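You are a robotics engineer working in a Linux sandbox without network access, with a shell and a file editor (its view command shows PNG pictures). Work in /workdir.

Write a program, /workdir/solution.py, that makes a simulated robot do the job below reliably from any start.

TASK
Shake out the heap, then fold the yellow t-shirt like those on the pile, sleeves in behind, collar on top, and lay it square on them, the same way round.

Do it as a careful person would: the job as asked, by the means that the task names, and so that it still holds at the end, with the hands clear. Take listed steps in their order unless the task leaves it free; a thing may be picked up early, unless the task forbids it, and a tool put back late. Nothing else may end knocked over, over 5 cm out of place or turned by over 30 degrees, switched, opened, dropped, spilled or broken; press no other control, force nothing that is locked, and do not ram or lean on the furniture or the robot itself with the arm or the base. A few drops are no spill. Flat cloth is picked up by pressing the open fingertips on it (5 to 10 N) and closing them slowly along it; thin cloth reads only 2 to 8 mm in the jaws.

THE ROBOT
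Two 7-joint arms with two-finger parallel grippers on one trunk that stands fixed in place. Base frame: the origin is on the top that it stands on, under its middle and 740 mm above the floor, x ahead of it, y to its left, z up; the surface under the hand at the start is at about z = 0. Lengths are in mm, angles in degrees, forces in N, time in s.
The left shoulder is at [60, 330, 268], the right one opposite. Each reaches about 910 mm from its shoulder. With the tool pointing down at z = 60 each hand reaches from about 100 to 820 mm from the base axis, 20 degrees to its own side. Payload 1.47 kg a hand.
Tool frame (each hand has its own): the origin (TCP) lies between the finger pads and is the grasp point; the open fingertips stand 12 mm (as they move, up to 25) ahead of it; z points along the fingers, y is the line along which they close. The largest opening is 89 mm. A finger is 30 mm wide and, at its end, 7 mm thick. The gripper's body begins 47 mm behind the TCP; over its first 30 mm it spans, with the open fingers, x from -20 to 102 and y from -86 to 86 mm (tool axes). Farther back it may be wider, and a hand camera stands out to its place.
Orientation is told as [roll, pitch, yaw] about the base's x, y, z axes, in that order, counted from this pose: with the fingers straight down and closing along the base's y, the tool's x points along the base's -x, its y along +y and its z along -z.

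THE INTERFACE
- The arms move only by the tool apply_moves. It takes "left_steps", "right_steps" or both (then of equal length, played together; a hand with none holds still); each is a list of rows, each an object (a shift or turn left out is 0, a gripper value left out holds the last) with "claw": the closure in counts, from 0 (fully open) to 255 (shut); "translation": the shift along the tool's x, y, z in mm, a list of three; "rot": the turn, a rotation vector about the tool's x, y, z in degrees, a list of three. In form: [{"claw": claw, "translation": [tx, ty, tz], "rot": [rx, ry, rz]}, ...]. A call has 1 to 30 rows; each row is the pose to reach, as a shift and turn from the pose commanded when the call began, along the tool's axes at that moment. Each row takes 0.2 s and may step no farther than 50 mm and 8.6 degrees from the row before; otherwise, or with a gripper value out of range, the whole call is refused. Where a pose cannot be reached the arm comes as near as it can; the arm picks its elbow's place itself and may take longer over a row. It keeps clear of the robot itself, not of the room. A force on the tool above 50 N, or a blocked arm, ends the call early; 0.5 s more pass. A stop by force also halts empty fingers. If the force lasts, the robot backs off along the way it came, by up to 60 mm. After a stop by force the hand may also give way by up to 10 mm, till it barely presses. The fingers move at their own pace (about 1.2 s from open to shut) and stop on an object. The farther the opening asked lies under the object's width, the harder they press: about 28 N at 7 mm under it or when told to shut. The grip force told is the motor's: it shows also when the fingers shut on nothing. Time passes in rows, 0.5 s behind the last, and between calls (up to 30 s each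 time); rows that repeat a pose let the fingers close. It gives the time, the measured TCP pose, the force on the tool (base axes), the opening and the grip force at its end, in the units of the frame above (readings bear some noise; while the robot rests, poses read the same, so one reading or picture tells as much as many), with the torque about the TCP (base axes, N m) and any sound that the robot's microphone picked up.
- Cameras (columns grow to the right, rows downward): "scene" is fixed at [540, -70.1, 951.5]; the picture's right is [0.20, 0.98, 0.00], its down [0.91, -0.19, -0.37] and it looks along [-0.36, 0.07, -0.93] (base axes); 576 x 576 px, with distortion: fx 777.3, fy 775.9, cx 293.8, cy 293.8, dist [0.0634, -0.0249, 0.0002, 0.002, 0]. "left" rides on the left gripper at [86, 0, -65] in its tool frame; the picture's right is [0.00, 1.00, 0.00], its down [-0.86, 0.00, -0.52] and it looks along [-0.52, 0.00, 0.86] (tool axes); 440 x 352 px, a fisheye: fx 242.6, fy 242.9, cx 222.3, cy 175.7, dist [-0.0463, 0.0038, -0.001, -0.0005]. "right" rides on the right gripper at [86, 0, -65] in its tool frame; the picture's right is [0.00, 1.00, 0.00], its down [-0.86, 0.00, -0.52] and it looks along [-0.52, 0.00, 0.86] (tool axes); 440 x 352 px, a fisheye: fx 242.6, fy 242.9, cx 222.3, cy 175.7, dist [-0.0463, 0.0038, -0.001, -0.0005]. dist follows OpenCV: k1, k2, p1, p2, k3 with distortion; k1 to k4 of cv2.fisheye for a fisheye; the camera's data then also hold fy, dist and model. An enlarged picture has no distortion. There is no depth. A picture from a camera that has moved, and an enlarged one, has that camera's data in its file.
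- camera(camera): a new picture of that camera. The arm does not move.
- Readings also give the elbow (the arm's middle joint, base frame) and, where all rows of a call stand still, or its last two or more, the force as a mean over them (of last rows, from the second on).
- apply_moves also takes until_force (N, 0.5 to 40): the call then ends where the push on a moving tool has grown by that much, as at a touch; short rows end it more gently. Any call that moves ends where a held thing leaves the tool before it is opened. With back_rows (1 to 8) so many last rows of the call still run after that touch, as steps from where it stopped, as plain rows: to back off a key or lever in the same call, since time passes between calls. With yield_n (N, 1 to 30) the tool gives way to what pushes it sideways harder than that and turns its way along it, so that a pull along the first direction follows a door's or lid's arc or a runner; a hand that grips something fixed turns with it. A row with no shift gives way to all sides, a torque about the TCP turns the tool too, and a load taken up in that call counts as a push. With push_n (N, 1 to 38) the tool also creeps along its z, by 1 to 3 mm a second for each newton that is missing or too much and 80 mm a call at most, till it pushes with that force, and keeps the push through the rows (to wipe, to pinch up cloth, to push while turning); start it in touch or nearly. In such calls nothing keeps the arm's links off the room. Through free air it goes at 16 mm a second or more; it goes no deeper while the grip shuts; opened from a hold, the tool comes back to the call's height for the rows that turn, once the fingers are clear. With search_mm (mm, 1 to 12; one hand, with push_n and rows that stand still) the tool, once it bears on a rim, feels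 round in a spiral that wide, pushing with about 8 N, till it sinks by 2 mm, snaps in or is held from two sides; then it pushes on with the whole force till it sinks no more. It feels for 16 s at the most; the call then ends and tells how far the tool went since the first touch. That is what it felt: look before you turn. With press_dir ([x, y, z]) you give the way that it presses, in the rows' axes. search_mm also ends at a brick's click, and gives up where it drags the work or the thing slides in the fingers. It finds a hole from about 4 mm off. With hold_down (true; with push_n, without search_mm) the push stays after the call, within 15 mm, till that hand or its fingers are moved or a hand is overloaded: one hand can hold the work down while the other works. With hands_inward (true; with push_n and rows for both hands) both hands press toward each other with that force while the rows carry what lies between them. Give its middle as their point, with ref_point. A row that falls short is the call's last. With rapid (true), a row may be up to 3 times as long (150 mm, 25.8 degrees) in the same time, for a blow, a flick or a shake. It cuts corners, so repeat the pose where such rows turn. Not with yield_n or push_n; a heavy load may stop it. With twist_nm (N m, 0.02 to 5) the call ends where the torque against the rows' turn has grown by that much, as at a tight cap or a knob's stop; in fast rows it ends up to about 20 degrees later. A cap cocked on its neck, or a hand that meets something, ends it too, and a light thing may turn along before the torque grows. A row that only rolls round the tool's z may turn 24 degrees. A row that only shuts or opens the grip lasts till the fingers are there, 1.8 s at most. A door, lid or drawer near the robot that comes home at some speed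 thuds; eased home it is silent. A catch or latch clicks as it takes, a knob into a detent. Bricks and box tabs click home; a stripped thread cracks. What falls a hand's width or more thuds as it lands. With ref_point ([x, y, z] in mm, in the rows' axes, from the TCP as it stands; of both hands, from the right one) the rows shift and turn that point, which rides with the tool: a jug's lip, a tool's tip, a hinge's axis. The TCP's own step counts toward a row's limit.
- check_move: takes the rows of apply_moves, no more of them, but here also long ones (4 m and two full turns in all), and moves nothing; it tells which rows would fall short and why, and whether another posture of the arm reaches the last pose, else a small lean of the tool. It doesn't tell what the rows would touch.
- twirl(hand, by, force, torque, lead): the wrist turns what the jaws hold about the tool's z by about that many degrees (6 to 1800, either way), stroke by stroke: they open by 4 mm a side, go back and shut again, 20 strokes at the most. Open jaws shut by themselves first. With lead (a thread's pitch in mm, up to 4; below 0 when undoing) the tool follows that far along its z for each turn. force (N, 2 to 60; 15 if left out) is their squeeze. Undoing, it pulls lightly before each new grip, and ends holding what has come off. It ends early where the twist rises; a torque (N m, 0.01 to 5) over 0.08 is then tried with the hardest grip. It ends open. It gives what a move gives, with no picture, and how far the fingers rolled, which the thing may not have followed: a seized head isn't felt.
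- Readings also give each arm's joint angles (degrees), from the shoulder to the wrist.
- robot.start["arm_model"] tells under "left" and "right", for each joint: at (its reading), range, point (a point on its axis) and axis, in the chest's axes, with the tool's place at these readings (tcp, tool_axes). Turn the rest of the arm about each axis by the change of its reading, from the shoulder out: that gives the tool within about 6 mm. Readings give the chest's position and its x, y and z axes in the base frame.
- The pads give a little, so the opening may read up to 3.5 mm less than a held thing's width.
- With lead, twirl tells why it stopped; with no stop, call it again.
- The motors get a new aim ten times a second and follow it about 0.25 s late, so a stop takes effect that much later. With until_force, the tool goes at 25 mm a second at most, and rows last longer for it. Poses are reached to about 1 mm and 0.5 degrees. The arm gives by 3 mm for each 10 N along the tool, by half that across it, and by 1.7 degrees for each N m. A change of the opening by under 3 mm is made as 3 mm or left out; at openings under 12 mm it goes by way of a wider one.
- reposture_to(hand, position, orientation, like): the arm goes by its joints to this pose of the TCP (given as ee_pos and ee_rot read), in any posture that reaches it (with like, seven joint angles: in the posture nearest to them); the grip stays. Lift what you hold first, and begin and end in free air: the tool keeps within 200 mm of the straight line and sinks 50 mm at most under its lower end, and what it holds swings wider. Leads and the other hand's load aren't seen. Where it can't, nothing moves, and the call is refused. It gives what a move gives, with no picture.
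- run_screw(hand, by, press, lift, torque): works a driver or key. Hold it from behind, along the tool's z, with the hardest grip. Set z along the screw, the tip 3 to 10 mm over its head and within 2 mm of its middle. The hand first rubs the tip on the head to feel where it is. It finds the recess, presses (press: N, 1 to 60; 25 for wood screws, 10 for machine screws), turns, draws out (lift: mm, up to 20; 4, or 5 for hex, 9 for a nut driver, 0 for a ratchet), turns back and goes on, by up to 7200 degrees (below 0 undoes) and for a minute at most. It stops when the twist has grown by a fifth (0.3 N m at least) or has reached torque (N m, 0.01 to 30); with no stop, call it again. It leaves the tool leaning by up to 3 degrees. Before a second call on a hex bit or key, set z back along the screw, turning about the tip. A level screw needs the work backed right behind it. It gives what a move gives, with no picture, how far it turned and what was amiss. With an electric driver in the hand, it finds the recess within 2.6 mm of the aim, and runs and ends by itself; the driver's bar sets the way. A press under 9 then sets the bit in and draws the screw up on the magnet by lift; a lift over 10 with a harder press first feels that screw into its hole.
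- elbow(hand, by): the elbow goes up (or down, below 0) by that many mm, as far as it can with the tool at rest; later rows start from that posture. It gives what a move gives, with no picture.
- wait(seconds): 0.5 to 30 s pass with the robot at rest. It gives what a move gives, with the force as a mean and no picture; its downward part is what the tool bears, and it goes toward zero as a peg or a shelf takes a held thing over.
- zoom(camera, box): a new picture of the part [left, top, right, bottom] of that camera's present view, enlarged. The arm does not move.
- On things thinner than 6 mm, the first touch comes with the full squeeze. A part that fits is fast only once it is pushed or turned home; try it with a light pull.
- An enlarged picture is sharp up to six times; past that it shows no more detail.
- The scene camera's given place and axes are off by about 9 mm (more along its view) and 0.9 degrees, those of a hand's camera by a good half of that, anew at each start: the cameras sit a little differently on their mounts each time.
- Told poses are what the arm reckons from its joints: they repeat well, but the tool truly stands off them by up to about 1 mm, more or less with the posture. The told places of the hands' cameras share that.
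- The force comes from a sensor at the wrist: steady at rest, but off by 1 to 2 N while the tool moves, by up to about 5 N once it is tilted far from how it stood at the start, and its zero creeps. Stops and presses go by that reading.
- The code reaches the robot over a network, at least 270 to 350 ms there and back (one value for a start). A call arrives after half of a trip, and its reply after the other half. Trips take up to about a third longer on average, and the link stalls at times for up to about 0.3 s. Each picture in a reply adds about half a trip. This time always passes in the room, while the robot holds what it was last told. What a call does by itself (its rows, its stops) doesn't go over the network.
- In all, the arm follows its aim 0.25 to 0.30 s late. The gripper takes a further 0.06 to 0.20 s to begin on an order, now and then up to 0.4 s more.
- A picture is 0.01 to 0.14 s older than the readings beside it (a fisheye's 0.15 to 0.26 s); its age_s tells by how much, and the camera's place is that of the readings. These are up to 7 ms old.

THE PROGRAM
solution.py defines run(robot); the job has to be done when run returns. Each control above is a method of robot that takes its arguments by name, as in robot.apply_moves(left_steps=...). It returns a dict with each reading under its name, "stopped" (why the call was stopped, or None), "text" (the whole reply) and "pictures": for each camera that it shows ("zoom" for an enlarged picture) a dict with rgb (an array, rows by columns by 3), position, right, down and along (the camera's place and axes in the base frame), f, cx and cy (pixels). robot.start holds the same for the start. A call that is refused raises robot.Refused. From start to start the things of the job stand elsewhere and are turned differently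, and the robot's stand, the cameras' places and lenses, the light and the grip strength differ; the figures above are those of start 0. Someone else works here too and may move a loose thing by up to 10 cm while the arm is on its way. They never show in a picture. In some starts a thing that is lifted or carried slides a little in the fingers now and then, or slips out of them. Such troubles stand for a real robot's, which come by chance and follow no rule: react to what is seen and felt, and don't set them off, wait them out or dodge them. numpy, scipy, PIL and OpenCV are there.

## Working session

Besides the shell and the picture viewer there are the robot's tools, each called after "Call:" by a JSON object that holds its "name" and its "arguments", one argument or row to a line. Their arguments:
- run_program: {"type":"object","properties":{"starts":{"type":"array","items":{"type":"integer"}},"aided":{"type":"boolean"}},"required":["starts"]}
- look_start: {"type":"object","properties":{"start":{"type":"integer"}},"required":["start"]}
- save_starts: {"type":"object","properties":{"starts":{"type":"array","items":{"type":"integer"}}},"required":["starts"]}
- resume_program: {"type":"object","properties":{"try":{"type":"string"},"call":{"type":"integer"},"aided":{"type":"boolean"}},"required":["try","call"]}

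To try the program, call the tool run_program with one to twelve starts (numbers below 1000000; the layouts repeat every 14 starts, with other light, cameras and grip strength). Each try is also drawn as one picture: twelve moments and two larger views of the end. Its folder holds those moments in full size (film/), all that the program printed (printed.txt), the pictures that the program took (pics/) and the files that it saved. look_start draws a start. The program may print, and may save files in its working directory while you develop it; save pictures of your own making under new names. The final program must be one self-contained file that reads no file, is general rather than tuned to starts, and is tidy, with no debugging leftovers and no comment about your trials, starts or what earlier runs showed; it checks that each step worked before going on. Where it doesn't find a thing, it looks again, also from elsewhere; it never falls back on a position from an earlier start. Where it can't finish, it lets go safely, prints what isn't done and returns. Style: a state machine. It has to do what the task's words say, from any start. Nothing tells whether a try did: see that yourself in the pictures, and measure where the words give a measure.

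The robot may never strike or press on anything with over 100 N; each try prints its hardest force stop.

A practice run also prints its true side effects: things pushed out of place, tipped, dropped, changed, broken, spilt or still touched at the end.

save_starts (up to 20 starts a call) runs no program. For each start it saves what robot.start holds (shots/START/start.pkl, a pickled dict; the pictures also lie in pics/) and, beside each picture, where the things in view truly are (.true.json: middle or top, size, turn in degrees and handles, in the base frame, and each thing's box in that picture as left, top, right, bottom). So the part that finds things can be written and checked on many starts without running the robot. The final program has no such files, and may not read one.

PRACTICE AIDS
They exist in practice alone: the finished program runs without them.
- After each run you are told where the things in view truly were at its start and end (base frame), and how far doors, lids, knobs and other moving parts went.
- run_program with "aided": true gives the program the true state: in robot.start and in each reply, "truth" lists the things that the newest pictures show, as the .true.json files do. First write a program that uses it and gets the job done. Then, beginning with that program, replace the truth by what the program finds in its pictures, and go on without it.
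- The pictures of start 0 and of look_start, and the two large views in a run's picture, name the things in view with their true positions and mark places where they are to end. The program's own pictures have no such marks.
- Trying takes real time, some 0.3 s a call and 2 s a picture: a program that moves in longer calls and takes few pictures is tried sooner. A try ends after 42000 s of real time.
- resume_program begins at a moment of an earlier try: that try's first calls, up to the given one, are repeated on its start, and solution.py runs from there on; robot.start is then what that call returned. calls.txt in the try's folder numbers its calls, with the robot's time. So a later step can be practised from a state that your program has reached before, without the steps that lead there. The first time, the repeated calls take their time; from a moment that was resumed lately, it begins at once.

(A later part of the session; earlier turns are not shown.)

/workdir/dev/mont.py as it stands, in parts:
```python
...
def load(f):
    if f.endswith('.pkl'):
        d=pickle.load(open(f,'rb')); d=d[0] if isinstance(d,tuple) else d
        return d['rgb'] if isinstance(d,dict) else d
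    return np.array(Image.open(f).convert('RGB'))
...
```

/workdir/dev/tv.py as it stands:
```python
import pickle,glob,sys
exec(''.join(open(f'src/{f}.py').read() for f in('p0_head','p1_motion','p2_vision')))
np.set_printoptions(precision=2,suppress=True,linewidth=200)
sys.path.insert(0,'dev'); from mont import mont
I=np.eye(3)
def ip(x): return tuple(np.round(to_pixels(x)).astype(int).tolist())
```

```bash
cd /workdir && grep "cross\|insp \|??\|!!" runs/028_start*/log.txt | sed 's/runs.028_start//; s/.log.txt//' | cut -c1-220
```

```text
169:   ?? best left joint -9 (4,39) leg 2 L[443, -336, -2, -29, -38, 53] R[472, -673, 330, 0, 0, 180]
169:   ?? best left room -18 (0,0) leg 2 L[443, -336, -2, -29, -38, 233] R[472, -673, 330, 0, 0, 180]
169:   ?? best right joint -6 (7,-176) leg 2 L[448, -165, -1, 0, 0, 105] R[123, -247, -1, -43, -11, 375]
169:   ?? best right joint -6 (7,-176) leg 2 L[448, -165, -1, 0, 0, 285] R[123, -247, -1, -43, -11, 375]
169:   ?? best right joint -5 (7,-176) leg 2 L[448, -166, -1, 0, 0, 104] R[122, -246, -1, -43, -11, 374]
169:   ?? best right joint -5 (7,-176) leg 2 L[448, -166, -1, 0, 0, 284] R[122, -246, -1, -43, -11, 374]
169:   ?? best right joint -5 (7,-176) leg 2 L[448, -166, -1, 0, 0, 104] R[122, -246, -1, -43, -11, 374]
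169:   ?? best right joint -5 (7,-176) leg 2 L[448, -166, -1, 0, 0, 284] R[122, -246, -1, -43, -11, 374]
169:   cross w 239 273 len 478 hemskew 0.3 taper 5.0 rough 11/2/1 beyond 82 ang -2.2 near 142 collar 80 line 175 errs [-1, 4]
169:   cross w 283 291 len 484 hemskew 1.7 taper 1.1 rough 8/1/2 beyond 92 ang 1.7 near 152 collar 105 line 175 errs [-1, 3]
169:   cross w 282 291 len 485 hemskew 0.5 taper 1.3 rough 5/3/1 beyond 92 ang 2.8 near 143 collar 104 line 175 errs [-2, 2]
169:   cross w 205 196 len 483 hemskew 1.2 taper 1.2 rough 6/4/6 beyond 3 ang 5.4 near 144 collar 107 line 175 errs [-2, 2]
171:   cross w 261 285 len 468 hemskew 1.9 taper 3.6 rough 6/2/4 beyond 85 ang -0.8 near 152 collar 79 line 175 errs [-1, 4]
171:   cross w 272 304 len 487 hemskew 0.7 taper 4.5 rough 9/1/1 beyond 75 ang -2.8 near 157 collar 115 line 175 errs [3, -1]
171:   cross w 284 292 len 489 hemskew 0.7 taper 1.1 rough 3/1/1 beyond 94 ang 2.3 near 153 collar 109 line 175 errs [2, -1]
171:   cross w 202 207 len 484 hemskew 0.1 taper 0.7 rough 4/2/3 beyond 2 ang 4.1 near 155 collar 110 line 175 errs [2, -1]
171:   ?? best padded -1 (13,11) leg 14 L[163, 267, 50, -20, 21, 4] R[313, 277, 50, -19, 2, 184]
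171:   ?? best padded -2 (13,11) leg 14 L[163, 267, 50, -20, 21, 184] R[313, 277, 50, -19, 2, 184]
171:   insp size 254 225 rough 4 fill 0.90 print 1778 edges fold 2 collar 2 sides 2 3 ang 1.8 red 3 None
172:   ?? best left joint -34 (7,183) leg 11 L[444, 184, 440, 8, -32, 360] R[444, -146, 440, 0, 0, 285]
172:   ?? best padded -1 (12,20) leg 6 L[377, -149, 0, 0, -8, 90] R[190, -111, 140, -8, 0, 360]
172:   cross w 270 269 len 473 hemskew 1.8 taper 0.1 rough 7/2/1 beyond 107 ang 3.8 near 146 collar 93 line 175 errs [-1, 4]
172:   cross w 277 275 len 483 hemskew 0.9 taper 0.3 rough 6/1/1 beyond 101 ang 3.6 near 153 collar 97 line 175 errs [-6, 2]
172:   cross w 287 285 len 491 hemskew 0.3 taper 0.3 rough 4/1/1 beyond 98 ang 3.6 near 154 collar 100 line 175 errs [-8, 4]
172:   cross w 199 212 len 488 hemskew 1.9 taper 1.8 rough 3/3/2 beyond 3 ang 3.1 near 157 collar 101 line 175 errs [-8, 4]
172:   ?? best padded -4 (13,11) leg 12 L[172, 267, 34, -20, 19, 3] R[318, 270, 34, -20, 1, 183]
172:   ?? best padded -4 (13,11) leg 12 L[172, 267, 34, -20, 19, 183] R[318, 270, 34, -20, 1, 183]
172:   ?? best left joint 0 (4,177) leg 14 L[170, 293, 50, -11, 21, 183] R[317, 296, 50, -19, 4, 183]
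172:   ?? best left own -4 (18,1) leg 14 L[170, 293, 50, -35, -3, 3] R[317, 296, 50, -19, 20, 183]
172:   insp size 238 215 rough 4 fill 0.90 print 1656 edges fold 6 collar -4 sides 4 1 ang 0.5 red 3 None
172:   insp size 240 226 rough 5 fill 0.87 print 1634 edges fold 12 collar 6 sides -6 0 ang -1.6 red 3 None
174:   cross w 242 277 len 418 hemskew 10.2 taper 5.9 rough 6/1/2 beyond 80 ang -3.7 near 147 collar 79 line 175 errs [-1, 4]
174:   cross w 265 292 len 478 hemskew 1.9 taper 3.8 rough 7/1/1 beyond 91 ang 1.3 near 154 collar 114 line 175 errs [-1, 4]
174:   cross w 284 288 len 485 hemskew 0.3 taper 0.5 rough 6/1/1 beyond 96 ang 3.7 near 149 collar 105 line 175 errs [-1, 6]
174:   cross w 200 211 len 482 hemskew 1.2 taper 1.6 rough 7/3/1 beyond 4 ang 4.2 near 151 collar 106 line 175 errs [-1, 6]
174:   ?? best between -2 (21,2) leg 17 L[152, -350, 256, -30, -13, 85] R[139, -495, 256, -23, 13, 85]
174:   ?? best left joint -23 (7,-180) leg 13 L[281, -162, 291, 32, -8, -95] R[268, -307, 291, -13, -1, 85]
174:   insp size 242 201 rough 4 fill 0.90 print 1732 edges fold 3 collar -2 sides 9 -3 ang -3.1 red 3 None
175:   ?? best left joint -3 (4,41) leg 1 L[406, -413, 22, -26, -49, 62] R[424, -748, 330, 0, 0, 180]
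175:   ?? best left room -12 (0,0) leg 1 L[406, -413, 22, -26, -49, 242] R[424, -748, 330, 0, 0, 180]
175:   ?? best padded -1 (11,16) leg 6 L[306, -182, 0, -2, -40, 88] R[190, -143, 140, 0, 0, 360]
175:   ?? best padded -2 (12,16) leg 6 L[306, -182, 0, -2, -40, 268] R[190, -143, 140, 0, 0, 360]
175:   ?? best left joint -58 (7,189) leg 11 L[394, 140, 440, 8, -32, 357] R[394, -190, 440, 0, 0, 285]
175:   ?? best padded -0 (12,20) leg 6 L[306, -182, 0, 0, 4, 87] R[145, -143, 118, -3, -6, 360]
175:   cross w 232 317 len 447 hemskew 1.2 taper 13.2 rough 5/2/1 beyond 44 ang -14.3 near 118 collar inf line 149 errs [-1, 4]
175:   cross w 288 302 len 488 hemskew 0.8 taper 2.1 rough 8/1/1 beyond 39 ang -0.8 near 130 collar 125 line 149 errs [3, 5]
175:   cross w 276 290 len 486 hemskew 0.9 taper 1.9 rough 10/2/1 beyond 74 ang 0.4 near 119 collar 102 line 149 errs [2, 3]
175:   cross w 289 293 len 485 hemskew 0.8 taper 0.6 rough 7/2/1 beyond 67 ang 2.5 near 120 collar 107 line 149 errs [3, 4]
175:   cross w 213 214 len 484 hemskew 2.2 taper 0.1 rough 8/3/3 beyond 2 ang 3.8 near 123 collar 107 line 149 errs [3, 4]
175:   ?? best between -3 (1,18) leg 14 L[295, 244, 50, -6, -38, 184] R[134, 227, 50, -22, -6, 364]
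175:   ?? best between 7 (18,2) leg 0 L[165, -235, 111, -20, -1, 4] R[326, -230, 111, -32, -2, 364]
175:   ?? best between -8 (20,3) leg 16 L[38, -509, 296, -33, -45, 97] R[57, -663, 296, -16, -16, 97]
175:   ?? best between -2 (22,3) leg 14 L[158, -417, 296, 19, -19, -83] R[177, -571, 296, 0, 0, 97]
175:   ?? best between -16 (20,3) leg 17 L[53, -508, 261, -33, -44, 97] R[72, -661, 261, -16, -24, 97]
175:   ?? best between -0 (18,3) leg 14 L[148, -496, 296, 12, -42, -83] R[167, -650, 296, 0, -16, 97]
175:   ?? best between -3 (20,3) leg 17 L[68, -506, 261, -32, -44, 97] R[87, -660, 261, -16, -24, 97]
175:   ?? best between -10 (18,3) leg 15 L[125, -499, 296, 3, -43, -83] R[144, -652, 296, -8, -24, 97]
175:   insp size 257 222 rough 9 fill 0.86 print 1874 edges fold -1 collar -3 sides 5 13 ang -4.7 red 3 None
175:   ?? best between -13 (20,3) leg 16 L[39, -518, 295, -33, -46, 97] R[57, -655, 295, -16, -8, 277]
175:   ?? best between -2 (18,3) leg 14 L[115, -508, 295, -29, -45, 277] R[132, -645, 295, -8, -8, 277]
175:   ?? best between -5 (20,3) leg 16 L[54, -516, 295, -33, -46, 97] R[71, -653, 295, -16, -8, 277]
175:   ?? best between -12 (18,3) leg 15 L[102, -510, 295, -30, -45, 277] R[119, -647, 295, -16, -16, 277]
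175:   ?? best between 2 (20,3) leg 16 L[69, -514, 295, -32, -45, 97] R[86, -651, 295, -8, 0, 277]
175:   ?? best between -38 (18,3) leg 16 L[69, -514, 295, -32, -45, 277] R[86, -651, 295, -24, -24, 277]
175:   ?? best between -0 (20,3) leg 17 L[84, -512, 260, -31, -45, 97] R[101, -649, 260, -16, -16, 277]
175:   ?? best between -27 (18,3) leg 16 L[84, -512, 295, -31, -45, 277] R[101, -649, 295, -16, -16, 277]
175:   insp size 254 221 rough 12 fill 0.88 print 1852 edges fold 0 collar 4 sides 8 11 ang -1.8 red 3 None
176:   ?? best left miss -59 (0,0) leg 0 L[324, -428, 110, -38, -36, 223] R[421, -766, 330, 0, 0, 180]
176:   ?? best left miss -42 (0,0) leg 0 L[324, -428, 110, -41, -38, 43] R[421, -766, 330, 0, 0, 180]
176:   ?? best left joint -2 (7,175) leg 11 L[406, 72, 385, 0, -32, 341] R[316, -202, 375, 0, 0, 285]
176:   ?? best padded -0 (12,16) leg 1 L[332, -153, 22, 1, -20, 94] R[190, -144, 140, 0, 0, 360]
176:   cross w 222 320 len 459 hemskew 11.4 taper 15.1 rough 5/2/17 beyond 44 ang -16.0 near 116 collar inf line 147 errs [-1, 4]
176:   cross w 288 306 len 490 hemskew 0.4 taper 2.4 rough 7/1/1 beyond 45 ang 0.4 near 124 collar 122 line 147 errs [-1, 4]
176:   cross w 288 295 len 486 hemskew 1.9 taper 0.9 rough 10/2/1 beyond 70 ang 1.4 near 120 collar 105 line 147 errs [0, 5]
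176:   cross w 280 290 len 490 hemskew 0.8 taper 1.4 rough 9/3/1 beyond 71 ang 1.4 near 117 collar 111 line 147 errs [-2, 3]
176:   cross w 196 203 len 487 hemskew 1.7 taper 1.0 rough 9/7/4 beyond 3 ang 3.0 near 119 collar 110 line 147 errs [-2, 3]
176:   ?? best right wall 18 (6,0) leg 0 L[291, -190, 177, -16, -8, 182] R[212, -268, 155, -2, -7, 326]
176:   ?? best between 16 (20,2) leg 0 L[160, -236, 111, -16, -1, 183] R[304, -233, 111, -36, -2, 183]
176:   ?? best right wall 18 (6,0) leg 0 L[291, -190, 177, -16, -8, 182] R[212, -268, 155, -2, -7, 326]
176:   ?? best between 16 (20,2) leg 0 L[160, -236, 111, -16, -1, 183] R[304, -233, 111, -36, -2, 183]
176:   ?? best right wall 18 (6,0) leg 0 L[291, -190, 177, -16, -8, 182] R[212, -268, 155, -2, -7, 326]
176:   ?? best between 16 (20,2) leg 0 L[160, -236, 111, -16, -1, 183] R[304, -233, 111, -36, -2, 183]
176:   insp size 219 383 rough 52 fill 0.63 print 0 edges fold -315 collar -350 sides -1049 -885 ang -1.7 red 3 spread
177:   cross w 285 285 len 473 hemskew 0.0 taper 0.0 rough 4/1/2 beyond 81 ang 2.8 near 152 collar 75 line 175 errs [-1, 4]
177:   cross w 279 297 len 481 hemskew 1.0 taper 2.5 rough 8/1/1 beyond 72 ang -0.8 near 158 collar 112 line 175 errs [1, 2]
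177:   cross w 271 302 len 486 hemskew 0.5 taper 4.5 rough 3/1/1 beyond 76 ang -1.7 near 154 collar 124 line 175 errs [4, -3]
177:   cross w 290 289 len 483 hemskew 0.4 taper 0.1 rough 8/2/1 beyond 91 ang 3.1 near 151 collar 111 line 175 errs [3, -1]
177:   cross w 280 287 len 479 hemskew 1.4 taper 0.9 rough 6/4/1 beyond 90 ang 2.0 near 154 collar 103 line 175 errs [1, -3]
177:   cross w 214 213 len 481 hemskew 0.2 taper 0.2 rough 6/3/1 beyond 3 ang 3.2 near 155 collar 103 line 175 errs [1, -3]
177:   insp size 249 218 rough 4 fill 0.90 print 1768 edges fold 5 collar 5 sides 6 4 ang -0.3 red 3 None
179:   ?? best right room -9 (0,0) leg 2 L[351, 29, -2, 0, 0, 113] R[163, -277, -2, -35, -26, 216]
179:   ?? best right room -9 (0,0) leg 2 L[351, 29, -2, 0, 0, 293] R[163, -277, -2, -35, -26, 216]
179:   ?? best right own -32 (22,1) leg 0 L[351, 29, 110, 0, 0, 113] R[121, -255, 110, 36, -43, 310]
179:   ?? best right own -32 (22,1) leg 0 L[351, 29, 110, 0, 0, 293] R[121, -255, 110, 36, -43, 310]
179:   ?? best between -7 (23,18) leg 0 L[312, -118, 193, -24, -24, 247] R[190, -135, 140, -8, 0, 180]
179:   ?? best between -7 (23,18) leg 0 L[312, -118, 193, -24, -24, 112] R[190, -135, 140, -8, 0, 180]
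179:   ?? best padded -1 (12,18) leg 5 L[319, -170, 0, 0, 12, 269] R[145, -135, 118, -2, -5, 180]
179:   ?? best padded -2 (12,18) leg 5 L[319, -170, 0, 0, 12, 89] R[145, -135, 118, -2, -5, 180]
179:   cross w 240 285 len 477 hemskew 0.7 taper 6.5 rough 10/2/1 beyond 76 ang -4.7 near 125 collar 87 line 149 errs [-1, 4]
179:   cross w 287 291 len 485 hemskew 0.4 taper 0.5 rough 11/1/1 beyond 50 ang 1.6 near 130 collar 109 line 149 errs [-2, 5]
179:   cross w 277 283 len 491 hemskew 0.2 taper 0.8 rough 7/1/1 beyond 58 ang 2.1 near 131 collar 104 line 149 errs [-5, 2]
179:   cross w 193 201 len 484 hemskew 0.9 taper 1.1 rough 7/3/1 beyond 2 ang 3.4 near 134 collar 104 line 149 errs [-5, 2]
179:   ?? best between -2 (1,18) leg 14 L[289, 246, 50, -6, -30, 183] R[148, 235, 50, -6, 2, 363]
179:   ?? best padded 5 (13,10) leg 0 L[176, -236, 111, -20, -1, 3] R[317, -230, 111, -36, -2, 363]
179:   insp size 259 214 rough 38 fill 0.83 print 1840 edges fold 4 collar 2 sides 4 15 ang -5.4 red 3 spread
179:   ?? best between -69 (12,2) leg 0 L[305, -473, 154, 49, -18, -20] R[425, -793, 330, 0, -8, 180]
179:   ?? best between -70 (12,2) leg 0 L[305, -473, 154, 49, -18, 160] R[425, -793, 330, 0, -8, 180]
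180:   cross w 255 265 len 467 hemskew 1.5 taper 1.4 rough 10/3/1 beyond 107 ang 1.4 near 148 collar 91 line 175 errs [-1, 4]
180:   cross w 282 270 len 490 hemskew 0.8 taper 1.7 rough 14/1/1 beyond 105 ang 4.1 near 155 collar 105 line 175 errs [-1, 4]
180:   cross w 278 293 len 485 hemskew 0.8 taper 2.2 rough 4/0/1 beyond 86 ang 0.0 near 155 collar 114 line 175 errs [-1, 2]
180:   cross w 206 216 len 485 hemskew 0.9 taper 1.3 rough 4/2/2 beyond 4 ang 1.8 near 156 collar 113 line 175 errs [-1, 2]
180:   ?? best padded 1 (13,11) leg 14 L[176, 265, 50, -19, 18, 2] R[330, 272, 50, -20, 2, 182]
180:   ?? best padded -2 (13,11) leg 14 L[176, 265, 50, -19, 18, 2] R[330, 272, 50, -20, 2, 362]
180:   insp size 245 231 rough 6 fill 0.89 print 1748 edges fold 5 collar -2 sides -3 8 ang -1.8 red 3 None
182:   ?? best left room 1 (0,0) leg 2 L[370, 120, -2, -35, 19, 151] R[397, -220, -2, 0, 0, 229]
182:   ?? best left room 1 (0,0) leg 2 L[370, 120, -2, -35, 19, 151] R[397, -220, -2, 0, 0, 49]
182:   ?? best left mast 5 (18,1) leg 5 L[122, 99, 0, 15, 5, 16] R[309, -174, 0, 0, 0, 268]
182:   ?? best left mast 5 (18,1) leg 5 L[122, 99, 0, 15, 5, 16] R[309, -174, 0, 0, 0, 88]
182:   ?? best left own -26 (21,1) leg 0 L[232, 87, 110, 54, -16, -16] R[357, -218, 110, 0, 0, 232]
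182:   ?? best left own -26 (21,1) leg 0 L[232, 87, 110, 54, -16, -16] R[357, -218, 110, 0, 0, 52]
182:   !! move a move is out of reach or too tight right joint -33 (7,-183) leg 0 L[344, 143, 485, -29, 26, 125] R[344, -477, 485, 8, -32, 355] of 1 {'left': array([344.4, -34.2, 485. ,   0. ,   0. , 125.5]), 'right': ar
182:   ?? best right room -17 (0,0) leg 1 L[396, -250, 22, 0, 0, 72] R[75, -427, 22, 0, 0, 145]
182:   ?? best right room -17 (0,0) leg 1 L[396, -250, 22, 0, 0, 252] R[75, -427, 22, 0, 0, 145]
182:   ?? best right room -17 (0,0) leg 1 L[362, -309, 22, 0, 0, 221] R[75, -427, 22, 0, 0, 145]
182:   ?? best right room -17 (0,0) leg 1 L[362, -309, 22, 0, 0, 41] R[75, -427, 22, 0, 0, 145]
182:   ?? best padded -17 (18,11) leg 0 L[241, -196, 299, -24, -24, 63] R[190, -288, 140, -16, 0, 180]
182:   ?? best between -24 (21,15) leg 0 L[261, -262, 193, -32, -8, 111] R[190, -288, 140, -16, 0, 180]
182:   ?? best right miss -3 (0,0) leg 0 L[246, -210, 275, -24, -24, 134] R[145, -288, 118, -24, 0, 180]
182:   ?? best padded -8 (18,11) leg 0 L[242, -195, 299, -24, -24, 64] R[145, -288, 118, -24, 0, 180]
182:   ?? best right miss -2 (0,0) leg 0 L[277, -315, 110, -2, -56, -92] R[110, -308, 100, -24, 0, 180]
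182:   ?? best right miss -2 (0,0) leg 0 L[277, -315, 110, -2, -56, 88] R[110, -308, 100, -24, 0, 180]
182:   ?? best right miss 2 (0,0) leg 9 L[258, -329, 130, 0, -32, 92] R[90, -348, 90, -24, 0, 180]
182:   ?? best right miss 2 (0,0) leg 9 L[258, -329, 130, -16, -16, -88] R[90, -348, 90, -24, 0, 180]
182:   cross w 265 274 len 478 hemskew 0.4 taper 1.2 rough 7/1/1 beyond 76 ang 0.8 near 79 collar 77 line 113 errs [-1, 4]
182:   cross w 269 305 len 485 hemskew 0.5 taper 5.1 rough 5/1/1 beyond 7 ang -7.1 near 113 collar 130 line 113 errs [3, -1]
189:   ?? best left joint -15 (4,38) leg 1 L[404, -408, 22, -28, -49, 60] R[421, -744, 330, 0, 0, 180]
189:   ?? best left joint -19 (4,37) leg 1 L[404, -408, 22, -28, -49, 240] R[421, -744, 330, 0, 0, 180]
189:   cross w 216 306 len 450 hemskew 12.2 taper 14.3 rough 7/2/21 beyond 55 ang -13.7 near 118 collar inf line 147 errs [-1, 4]
189:   cross w 280 302 len 485 hemskew 0.1 taper 3.2 rough 8/1/1 beyond 47 ang -1.5 near 125 collar 124 line 147 errs [-1, 4]
189:   cross w 293 296 len 483 hemskew 0.0 taper 0.4 rough 8/1/1 beyond 58 ang 2.3 near 119 collar 111 line 147 errs [0, 7]
189:   cross w 286 297 len 483 hemskew 1.9 taper 1.6 rough 10/1/1 beyond 58 ang 0.5 near 123 collar 103 line 147 errs [2, 7]
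189:   cross w 214 218 len 484 hemskew 0.6 taper 0.7 rough 11/4/3 beyond 4 ang 1.8 near 123 collar 104 line 147 errs [2, 7]
189:   ?? best between -8 (1,18) leg 14 L[305, 241, 50, -7, -30, 182] R[144, 238, 50, -7, 2, 362]
189:   ?? best between 16 (20,2) leg 0 L[158, -236, 111, -20, -1, 182] R[319, -230, 111, -36, -1, 182]
189:   ?? best between -1 (20,3) leg 16 L[45, -502, 291, -33, -43, 97] R[64, -663, 291, -8, -32, 97]
189:   ?? best between -6 (22,2) leg 14 L[209, -328, 291, 18, -35, -83] R[228, -488, 291, 0, 8, 97]
189:   ?? best between -6 (20,3) leg 17 L[60, -501, 256, -32, -43, 97] R[79, -661, 256, 0, -32, 97]
189:   ?? best between -2 (22,2) leg 14 L[220, -325, 291, 27, -19, -83] R[239, -485, 291, 0, 8, 97]
189:   insp size 243 239 rough 10 fill 0.83 print 1937 edges fold 2 collar -8 sides 1 21 ang -1.9 red 3 spread
196:   ?? best between 1 (23,18) leg 0 L[333, -278, 176, -24, -24, 106] R[190, -290, 140, -16, 0, 180]
196:   ?? best between 1 (23,18) leg 0 L[333, -278, 176, -24, -24, 250] R[190, -290, 140, -16, 0, 180]
196:   cross w 261 277 len 482 hemskew 0.7 taper 2.2 rough 7/2/1 beyond 80 ang 0.2 near 76 collar 84 line 114 errs [-1, 4]
196:   cross w 271 317 len 491 hemskew 1.4 taper 6.4 rough 3/2/1 beyond 5 ang -7.5 near 108 collar 135 line 114 errs [4, -1]
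196:   cross w 259 332 len 487 hemskew 4.8 taper 10.2 rough 2/4/2 beyond 2 ang -11.3 near 110 collar 137 line 114 errs [10, -6]
196:   cross w 255 339 len 485 hemskew 6.4 taper 11.9 rough 2/8/2 beyond 3 ang -13.1 near 110 collar 137 line 114 errs [15, -12]
196:   cross w 285 272 len 487 hemskew 0.4 taper 1.8 rough 6/1/1 beyond 56 ang 4.2 near 86 collar 84 line 114 errs [10, -14]
196:   cross w 299 304 len 487 hemskew 0.5 taper 0.7 rough 4/1/1 beyond 14 ang 0.1 near 96 collar 129 line 114 errs [12, -10]
```

```bash
cd /workdir && ./build.sh dev && python3 dev/res.py runs/028_start* ; ls runs/028_start176 | head -50; cat dev/res.py; cat dev/x28.py; cat build.sh; ls dev
```

```text
028_start171 size 254 225 rough 4 fill 0.90 print 1778 edges fold 2 collar 2 sides 2 3 ang 1.8 red 3 true box [5. 4.] [-14.  -6.] top 78 hemsep 137 neck [-12. 121.]
028_start172 size 238 215 rough 4 fill 0.90 print 1656 edges fold 6 collar -4 sides 4 1 ang 0.5 red 3 true box [14.  2.] [ -3. -11.] top 78 hemsep 99 neck [ 11. 113.]
028_start172 size 240 226 rough 5 fill 0.87 print 1634 edges fold 12 collar 6 sides -6 0 ang -1.6 red 3 true box [7. 6.] [-3. -5.] top 74 hemsep 99 neck [  9. 117.]
028_start174 size 242 201 rough 4 fill 0.90 print 1732 edges fold 3 collar -2 sides 9 -3 ang -3.1 red 3 true box [10.  2.] [-12. -11.] top 80 hemsep 106 neck [ -8. 111.]
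028_start175 size 257 222 rough 9 fill 0.86 print 1874 edges fold -1 collar -3 sides 5 13 ang -4.7 red 3 true box [-4.  8.] [-17.   6.] top 89 hemsep 175 neck [ -2. 121.]
028_start175 size 254 221 rough 12 fill 0.88 print 1852 edges fold 0 collar 4 sides 8 11 ang -1.8 red 3 true box [0. 9.] [-12.  -9.] top 88 hemsep 167 neck [ -6. 124.]
028_start176 size 219 383 rough 52 fill 0.63 print 0 edges fold -315 collar -350 sides -1049 -885 ang -1.7 red 3 true box [-7.  5.] [-16. -21.] top 84 hemsep 164 neck [-11. 114.]
028_start177 size 249 218 rough 4 fill 0.90 print 1768 edges fold 5 collar 5 sides 6 4 ang -0.3 red 3 true box [17. -3.] [ -5. -13.] top 82 hemsep 144 neck [ -9. 114.]
028_start179 size 259 214 rough 38 fill 0.83 print 1840 edges fold 4 collar 2 sides 4 15 ang -5.4 red 167 true box [-22.  13.] [-1. 13.] top 82 hemsep 144 neck [  5. 120.]
028_start180 size 245 231 rough 6 fill 0.89 print 1748 edges fold 5 collar -2 sides -3 8 ang -1.8 red 3 true box [1. 0.] [  1. -15.] top 81 hemsep 160 neck [ -6. 113.]
028_start189 size 243 239 rough 10 fill 0.83 print 1937 edges fold 2 collar -8 sides 1 21 ang -1.9 red 3 true box [-5. 18.] [-13. -23.] top 89 hemsep 213 neck [-1. 97.]
calls.txt
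film
film.png
log.txt
pics
printed.txt
snap106_carry.jpg
snap108_carry.jpg
snap110_carry.jpg
solution.py
v01_survey.pkl
v02_assess.pkl
v03_spread.pkl
v04_assess.pkl
v05_assess.pkl
v06_take_sleeve.pkl
v07_take_sleeve.pkl
v08_assess.pkl
v09_assess.pkl
v10_assess.pkl
v11_assess.pkl
v12_assess.pkl
v13_assess.pkl
v14_carry.pkl
v15_carry.pkl
v16_inspect.pkl
v17_assess.pkl
"python3 dev/res.py RUNDIRS : last lines and close views of the inspect pictures"
import sys,glob,cv2,pickle,numpy as np,subprocess; sys.path.insert(0,'/workdir/dev'); from mont import mont
exec(open('/workdir/solution.py').read())
ims=[];n=[]
for r in sys.argv[1:]:
  for f in sorted(glob.glob(f'{r}/v*inspect.pkl')):
    d=pickle.load(open(f,'rb')); T=d['truth'].get('yellow t-shirt'); m=d['mem']; v=View(d['pic'],d['frame'],52); s=v.shirt(); pile=Shape(m['pile'][:,None]); P=d['truth'].get('folded red t-shirt'); im=v.rgb.copy(); ip=lambda x:tuple(np.round(to_pixels(x)).astype(int).tolist())
    if s is None: continue
    extra=''
    if T and P:
        c=np.array(P['centre'][:2]); w=heading(P['yaw']); A=np.array([w,leftward(w)]); C=(np.array(T['corners'])[:,:2]-c)@A.T; o=(np.array(T['own_corners'])[:,:2]-c)@A.T
        extra='true box %s %s top %.0f hemsep %.0f neck %s'%(C.min(0).round()+[107,122],C.max(0).round()-[107,122],T['top_z'],np.linalg.norm(o[0]-o[1]),((np.array(T['neck'][:2])-c)@A.T).round())
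    print(r[-12:],insp(s,v,pile,m['collar_way'],m['length'],m['width']),extra)
    x,y=ip(pile.centre); ims.append(im[y-105:y+105,x-100:x+100]); n.append(r[-12:])
k=min(len(ims),5); mont([cv2.resize(i,None,fx=2,fy=2,interpolation=cv2.INTER_CUBIC) for i in ims],n,k,min(400,1600//k))
TIME_LIMIT=380; SNAP=('carry','lay_again'); AFTER=None; REDO=True; MOST_DRAPES=2
_insp=Job.inspect
def inspect(self):
    r=_insp(self); globals()['TIME_LIMIT']=0
    if self.drapes==1 and r is None and AFTER and self.undone is None: return getattr(self,AFTER)
    return r
Job.inspect=inspect
A=dict(AFTER='lay_again'); B=dict(AFTER='spread')
VARIANTS={182:B,196:A,169:B,171:B,172:A,174:B,175:A,189:B,176:B,179:A,180:B,177:{}}
#!/bin/bash
# build.sh final | build.sh dev [extra.py]
cd /workdir
if [ "$1" = final ]; then cat src/p?_*.py > solution.py; else cat src/p?_*.py dev/hook.py $2 > solution.py; fi
after.py
chain.py
cross.py
e1.py
e2.py
e3.py
e4.py
e5.py
e6.py
e7.py
e8.py
ed.py
fitself.py
geo.py
hook.py
insp.py
kin0.py
lib0.py
lib1.py
lib2.py
m.sh
m2.sh
mock.py
mont.py
necks.py
pairs.py
part.py
probe1.py
probe2.py
res.py
snaps.py
src_028
sum.py
tv.py
views.py
x11.py
x14.py
x15.py
x20.py
x24.py
x28.py
xf.py
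xr.py
xr1.py
xr2.py
xr3.py
```

View /tmp/m0.png

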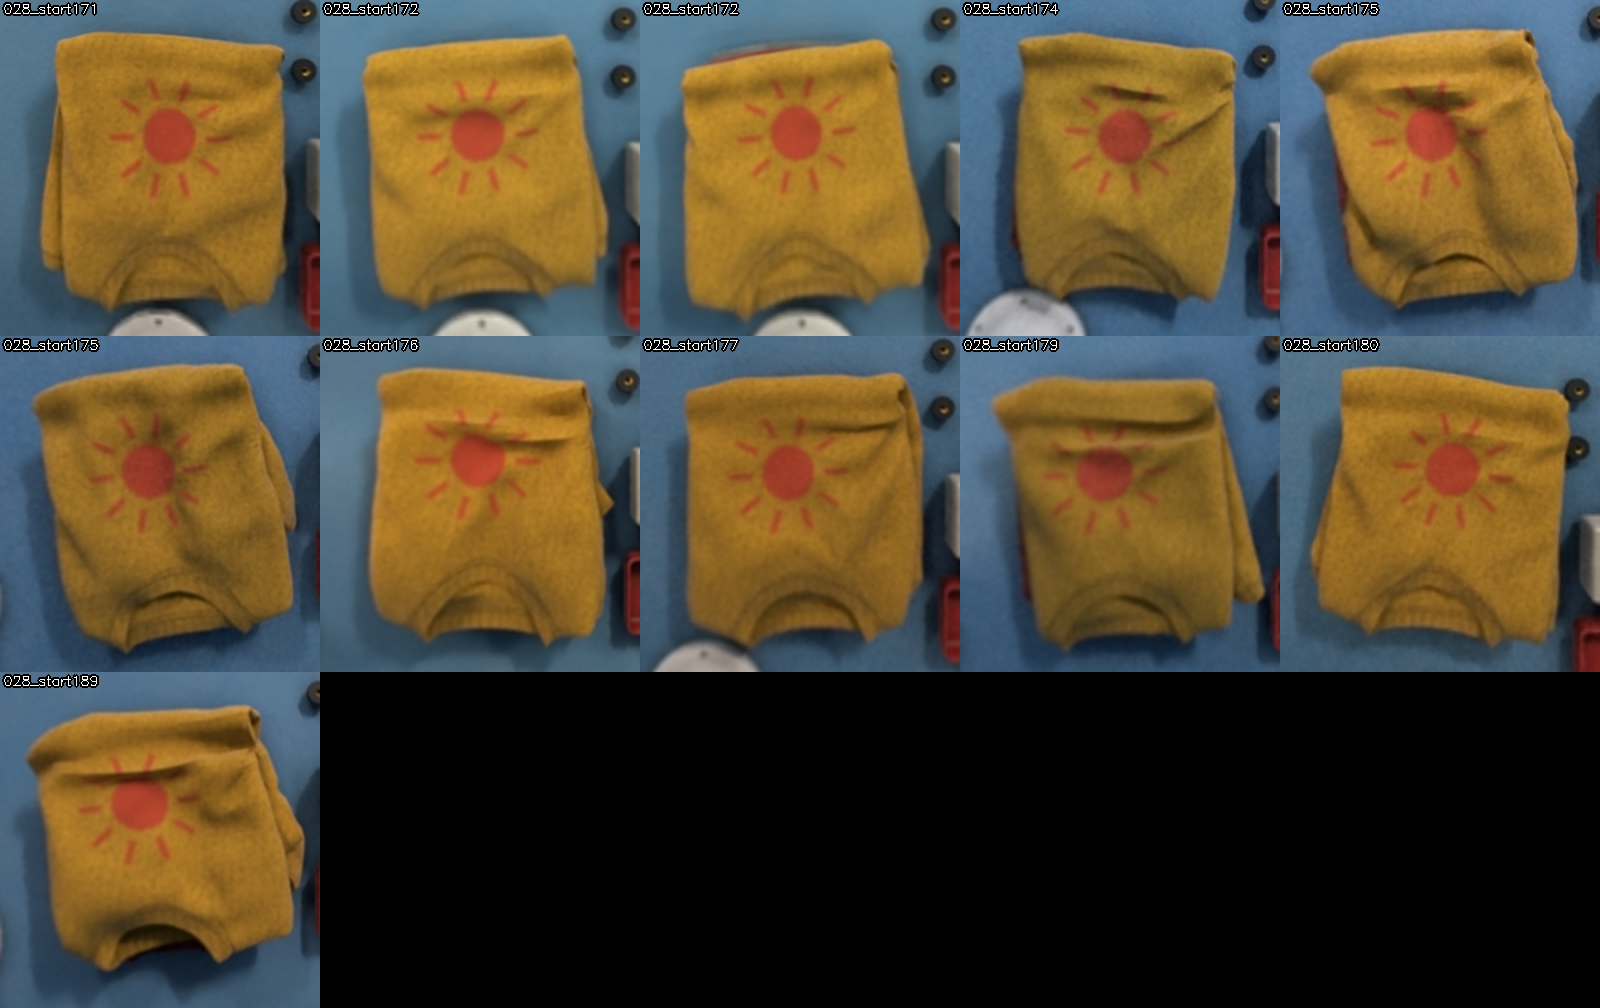

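```bash
cd /workdir && cat dev/hook.py && cat dev/views.py && python3 dev/res.py runs/024_start* runs/02[5-7]*; python3 - <<'E'
import pickle,glob,numpy as np
for r in ['171','172','174','177','180','176']:
  for f in sorted(glob.glob(f'runs/028_start{r}/v*.pkl'))[-8:]:
    d=pickle.load(open(f,'rb')); T=d['truth'].get('yellow t-shirt'); P=d['truth'].get('folded red t-shirt')
    if T: print(f[9:], {k:T[k] for k in ('size','yaw','top_z')}, P and P['size'])
print(T); print(P)
E
```

```text
# ---- dev hook ----
import os as _os,sys as _sys,pickle as _pk,time as _time,traceback as _tb
np.set_printoptions(precision=1,suppress=True,linewidth=220)
class Spy:
    def __init__(s,r): s._r=r; s.start=r.start; s.Refused=r.Refused; s.n=0; s.t0=_time.time(); s.k=0; s.job=None; s.state=''; s.truth=None
    def _log(s,name,o):
        s.n+=1
        if o.get('truth'): s.truth=o['truth']
        if 'left_ee_pos' in o and name not in('zoom','camera'):
            f=lambda h:f"{h[0]} {np.round(o[h+'_ee_pos']).astype(int).tolist()} F{np.round(o[h+'_contact_force']).astype(int).tolist()} o{o[h+'_opening']}"
            print(f"   #{s.n} t={o['time_s']} [{_time.time()-s.t0:.0f}] {name[:5]} {f('left')} {f('right')}",(o['stopped'] or '')[:110],'SHORT '+o['text'][:300] if 'short' in o.get('text','') else '')
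        return o
    def __getattr__(s,name):
        return lambda **k: s._log(name,getattr(s._r,name)(**k))
    def apply_moves(s,**k):
        o=s._log('apply_moves',s._r.apply_moves(**k))
        if s.state in SNAP and getattr(s._r,'mock',0) is not True and any(s.job.arms.jaws[h]<36 for h in HANDS):
            q=s._log('camera',s._r.camera(camera='scene')); cv2.imwrite(f'snap{s.n:03d}_{s.state[:10]}.jpg',q['pictures']['scene']['rgb'][...,::-1])
            y=[x for x in q.get('truth') or [] if x['name']=='yellow t-shirt']; print('      own',y and np.int_(y[0]['own_corners']).tolist(),y and y[0]['neck'])
        return o
    def zoom(s,**k):
        o=s._log('zoom',s._r.zoom(**k)); j=s.job
        if j.edge is not None and j.errors['left'].any():
            s.k+=1; h=k['camera']; name=f"v{s.k:02d}_{s.state}"
            T={x['name']:x for x in s.truth or []}
            _pk.dump(dict(pic=remounted(o['pictures']['zoom'],j.errors[h]),frame=j.arms.frame,edge=j.edge,truth=T,call=s.n,pose=dict(j.arms.pose),mem=mem(j),state=s.state),open(name+'.pkl','wb'))
            y=T.get('yellow t-shirt'); print(f'   #{s.n} pic',name,y and (np.int_(y['own_corners']).tolist(),y['neck'],y['lies_open'],y['top_z']))
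        return o
def mem(j):
    return dict(errors=j.errors,edge=j.edge,middle=j.middle,fold_line=j.fold_line,angle=-bearing(j.arms.frame[:2,0]),pile=j.pile.pixels,collar_way=j.collar_way,width=j.width,length=j.length,stage=j.stage,start={k:j.robot.start[k] for k in('arm_model','chest position')})
def insp(s,v,pile,w,L,W,red=np.uint8(0)):
    p=Packet(s,w); ax=np.array([w,leftward(w)]); size=np.array([L,W])+6; sp=(s.points-pile.centre)@ax.T
    return 'size %.0f %.0f rough %.0f fill %.2f print %.0f edges fold %.0f collar %.0f sides %.0f %.0f ang %.1f red %.0f'%(p.length,p.width,p.rough,s.fill,v.print_area(s),sp[:,0].min()+size[0]/2,sp[:,0].max()-size[0]/2,sp[:,1].min()+size[1]/2,sp[:,1].max()-size[1]/2,angle_between(p.way,w),v.pile_beside(s,red))
def _wrap(name):
    f=getattr(Job,name)
    def g(self):
        self.robot.last=self.robot.state; self.robot.state=name; print('==',name)
        if name in STOP_AT: self.undone='dev stop'; return None
        r=f(self)
        if name=='survey' and r: print('   edge',round(self.edge),'mid',round(self.middle),'pile',self.pile.centre,round(self.width),round(self.length),self.collar_way,self.errors)
        if name=='assess' and self.shirt is not None:
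            s=self.shirt; print('   shape',self.stage,int(s.area),s.centre,s.size,'fill %.2f'%s.fill,'print',int(self._v.print_area(s)),[round(float(t.cover),2) for t in s.tips()][:4])
            if self.stage in(2,3,4):
              try: l=Crosswise(s,self.width,self.stage==4); print('   cross w %.0f %.0f len %.0f hemskew %.1f taper %.1f rough %.0f/%.0f/%.0f beyond %.0f ang %.1f near %.0f collar %.0f'%(*l.widths.values(),l.length,l.hem_skew,l.taper,l.near.rough,l.far.rough,l.hem.rough,l.beyond,bearing(l.out),-l.near.level,l.collar),'line',round(self.fold_line),'errs',[round(x) for x in self.flap_errors.values()])
              except Exception as e: print(e)
        if name=='inspect' and self.shirt is not None: print('   insp',insp(self.shirt,self._v,self.pile,self.collar_way,self.length,self.width,self.other_red),r and r.__name__)
        if name=='inspect' and r and r.__name__=='spread' and not REDO: self.undone='dev no redo'; return None
        if self.arms.reading['time_s']>TIME_LIMIT and name=='assess' and self.stage<STAGE_FREE: self.undone='dev time limit'; return None
        return r
    g.__name__=name; setattr(Job,name,g)
NWHY=2; REDO=False; STOP_AT=(); TIME_LIMIT=330; STAGE_FREE=4; VARIANTS={}; SPLIT=(); SNAP=(); RESUME=None
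for _n in [n for n in('survey','assess','let_go','spread','take_edge','shake_out','take_sleeve','turn_over','lay_and_fold_near_side','fold_far_side','fold_in_half','carry','inspect','lay_again','search','break_free') if hasattr(Job,n)]: _wrap(_n)
_move=Arms.move; _plan=Arms.plan; _stretch=Job.stretch; _cl=Job.carry_legs
def _pl(self,*a): self.last=_plan(self,*a); return self.last
def _st(self,*a):
    r=_stretch(self,*a); print('   span %.0f'%r); return r
def _c(self,g,l,short): self._short=short; return _cl(self,g,l,short)
def why(A,p):
    b={h:A.arm[h].balls(p.joints[h][None]) for h in HANDS}; out=[]
    def near(x,rx,y,ry):
        D=np.linalg.norm(x[:,None]-y,axis=2)-rx[:,None]-ry; i,j=np.unravel_index(D.argmin(),D.shape); return D.min(),i,j
    P=np.r_[BALL_RADII[6:13]+12,BALL_RADII[13:]]; d,i,j=near(b['left'][0][6:],P,b['right'][0][6:],P); out.append((d,i+6,j+6,'padded'))
    out.append((*near(b['left'][0],BALL_RADII,b['right'][0],BALL_RADII),'between'))
    for h in HANDS:
        x=b[h][0]; q=p.joints[h]; a=A.arm[h]; d,i,j=near(x[4:],BALL_RADII[4:],A.mast,MAST_BALLS[:,3]); out.append((d,i+4,j,h+' mast'))
        d,i,j=near(x[10:],BALL_RADII[10:]+13*(np.arange(10,len(x))>=len(x)-3),x[:4],BALL_RADII[:4]); out.append((d,i+10,j,h+' own'))
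        if A.edge: w=x[4:,0]-BALL_RADII[4:]-(A.edge-WALL); out.append((w.min(),w.argmin()+4,0,h+' wall'))
        out.append((A.room_gap(b[h])[0]+.1,0,0,h+' room')); sl=np.minimum(q-a.limits[:,0],a.limits[:,1]-q); out.append((4*sl.min(),sl.argmin()+1,int(q[sl.argmin()]),h+' joint'))
        out.append((30-5*np.linalg.norm(a.chain(q[None])[2][0]-p.poses[h][:3]),0,0,h+' miss'))
    d,i,j,n=min(out); return '%s %.0f (%d,%d) leg %d L%s R%s'%(n,d,i,j,len(p.stations),p.poses['left'].round().astype(int).tolist(),p.poses['right'].round().astype(int).tolist())
_best=Arms.best
def _b(self,options,legs_of,least=0):
    r=_best(self,options,legs_of,least)
    if r is None:
        ps=sorted((self.plan(legs_of(o),least) for o in options),key=lambda p:(-len(p.stations),-p.worst))
        for p in ps[:NWHY]: print('   ?? best',why(self,p))
    return r
Arms.best=_b
def _mv(self,legs,**k):
    globals()['MOST_ROWS']=8 if self.robot.state in SPLIT and not k and any(self.jaws[h]==0 for h in HANDS) else 30
    if k.get('rapid') and self.robot.state=='carry': print('   short',self.robot.job._short)
    if self.robot.state in('lay_and_fold_near_side','shake_out') and not k and len(legs)>3 and legs[1].aims and legs[1].aims['left'].z==170: print('   drag end',[(np.round(a.xy).tolist(),round(a.z)) for a in legs[3].aims.values()])
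    try: return _move(self,legs,**k)
    except Setback as e:
        p=self.last; print('   !! move',e,why(self,p),'of',len(legs),self.pose,[self.joints(h) for h in HANDS]); raise
    finally:
        p=self.last
        if p.safe and 'until_force' not in k:
            e=[np.linalg.norm(self.arm[h].chain(p.joints[h][None])[0][0,3]-self.arm[h].chain(self.joints(h)[None])[0][0,3]) for h in HANDS]
            print('      plan worst %.0f now %.0f elbow err %.0f %.0f'%(p.worst,self.clearance(),*e),'lean',self.pose['left'][3:].round(),self.pose['right'][3:].round())
_see=Job.see
def _s(self,*a): self._v=_see(self,*a); return self._v
Job.see=_s
_pinch=Job.pinch
def _pi(self,g):
    if g: print('   grips',{h[0]:(x.spot.round().tolist(),round(x.yaw)) for h,x in g.items()},'u %.0f'%self.lay.far.beyond(g['left'].spot) if self.robot.state=='fold_far_side' else '')
    return _pinch(self,g)
Job.pinch=_pi
Arms.move=_mv; Arms.plan=_pl; Job.stretch=_st; Job.carry_legs=_c
def run(robot):
    real=getattr(robot,'mock',0) is not True
    if real:
        _sys.stdout=open('log.txt','w',buffering=1)
        S=int(_os.getcwd().split('start')[-1].split('_')[0])
        globals().update(VARIANTS.get(S,{})); print('start',S,VARIANTS.get(S))
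    spy=Spy(robot)
    if RESUME:
        d=_pk.load(open(RESUME,'rb')); m=d['mem']; spy.start={**m['start'],**robot.start}; j=spy.job=Job(spy)
        for k in('errors','edge','middle','fold_line','collar_way','width','length','stage'): setattr(j,k,m[k])
        j.surveyed=True; j.other_red=np.uint8(0); j.pile=Shape(m['pile'][:,None]); j.target=j.pile.centre+2*j.collar_way; j.arms.set_room(m['angle'],j.edge,j.pile); j.survey=getattr(j,d['state'])
    else: spy.job=Job(spy)
    if not real: robot.spy=spy
    try: spy.job.run()
    except Exception: _tb.print_exc(file=_sys.stdout)
def side_view(j):
    c=j.pile.centre; j.travel({'right':j.aside('right',c)}); j.travel({'left':Aim(c+[20,270],110,270,(0,-25))})
    cv2.imwrite('snap999_side.jpg',cv2.resize(j.robot._r.zoom(camera='left',box=[110,30,330,250])['pictures']['zoom']['rgb'][...,::-1],(440,440)))
"python3 dev/views.py COLS W files... : top-down maps of saved views"
exec(open('/workdir/dev/tv.py').read())
def topview(f,h=None,box=(560,20,330,-400)):
    d=pickle.load(open(f,'rb')); h=h or (50 if 'inspect' in f else 4)
    v=View(d['pic'],d['frame'],h); im=v.rgb.copy()
    T=d['truth'].get('yellow t-shirt')
    if T:
        for k,c in enumerate(T['own_corners']): cv2.circle(im,ip((d['frame']@c)[:2]),4,[(255,0,0),(255,0,255),(0,255,255),(0,0,255)][k],-1)
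        cv2.circle(im,ip((d['frame']@T['neck'])[:2]),4,(255,255,255),-1)
    a=ip((box[0],box[2])); b=ip((box[1],box[3])); return im[a[1]:b[1],a[0]:b[0]]
if __name__=='__main__':
    fs=sys.argv[3:]
    mont([topview(f) for f in fs],[f.split('start')[-1].replace('.pkl','') for f in fs],int(sys.argv[1]),int(sys.argv[2]))
024_start155 size 240 223 rough 5 fill 0.88 print 1737 edges fold 9 collar 7 sides -6 -3 ang 2.0 red 3 true box [12.  9.] [ 7. -3.] top 80 hemsep 154 neck [  3. 122.]
024_start155 size 228 214 rough 4 fill 0.90 print 1856 edges fold 16 collar 1 sides -8 -12 ang 2.7 red 4 true box [20. 12.] [3. 4.] top 83 hemsep 84 neck [  4. 117.]
024_start156 size 243 213 rough 4 fill 0.90 print 1818 edges fold 11 collar 4 sides 0 -6 ang 0.0 red 3 true box [11. 15.] [ 1. -7.] top 83 hemsep 135 neck [  2. 121.]
024_start157 size 245 226 rough 3 fill 0.90 print 1708 edges fold 8 collar 1 sides 2 10 ang -2.2 red 262 true box [-12.   6.] [ -2. -16.] top 79 hemsep 137 neck [-12. 114.]
024_start161 size 240 266 rough 30 fill 0.79 print 1825 edges fold 14 collar 5 sides -3 43 ang -0.8 red 3 true box [ 6. 24.] [-4. -3.] top 88 hemsep 197 neck [  0. 130.]Traceback (most recent call last):
  File "<stdin>", line 5, in <module>
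KeyError: 'size'
```

```bash
cd /workdir && python3 dev/views.py 2 800 runs/028_start176/v16_inspect.pkl runs/028_start176/v17_assess.pkl; cp /tmp/m0.png /tmp/m1.png; tail -20 runs/028_start176/log.txt | cut -c1-200
```

```text
      plan worst 22 now 49 elbow err 3 3 lean [  0.   0. 180.] [  8.   0. 118.]
   #113 pic v16_inspect ([[93, -686, 51], [106, -523, 43], [163, -562, 68], [208, -682, 54]], [84.0, -593.0, 43.0], 0.27, 84.0)
   insp size 219 383 rough 52 fill 0.63 print 0 edges fold -315 collar -350 sides -1049 -885 ang -1.7 red 3 spread
== spread
   #114 t=377.8 [2795] apply l [416, 350, 354] F[0, 0, 0] o40.4 r [426, -390, 355] F[0, 0, 0] o88.8  
      plan worst 30 now 156 elbow err 0 2 lean [  0.   0. 180.] [  0.   0. 180.]
   grips {'l': ([480.0, 236.0], 113)} 
   #115 t=383.9 [2800] apply l [477, 240, 25] F[0, 0, 0] o0.0 r [426, -390, 355] F[0, 0, 1] o88.8  
      plan worst 29 now 46 elbow err 6 1 lean [ -2.   4. 113.] [  0.   0. 180.]
spread: the left hand holds no cloth
== let_go
   #116 t=386.0 [2801] apply l [476, 242, 119] F[0, 0, 0] o40.0 r [426, -390, 355] F[0, 0, 0] o88.8  
      plan worst 29 now 140 elbow err 5 0 lean [  0.   0. 113.] [  0.   0. 180.]
== assess
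   #117 t=389.4 [2804] apply l [234, -12, 467] F[0, 0, -1] o88.8 r [426, -391, 355] F[0, 0, 0] o88.8  
      plan worst 30 now 94 elbow err 5 1 lean [ 15.   0. 180.] [  0.   0. 180.]
   #118 t=390.8 [2805] repos l [234, -12, 467] F[0, 0, 0] o88.8 r [426, -390, 355] F[1, 0, 0] o88.8  
   #119 pic v17_assess ([[93, -686, 51], [106, -523, 43], [163, -562, 68], [208, -682, 54]], [84.0, -593.0, 43.0], 0.27, 84.0)
   shape 0 20944 [ 175.1 -564.7] [268.2 119.6] fill 0.65 print 0 [0.22, 0.25, 0.33, 0.39]
Not done: dev time limit.
```

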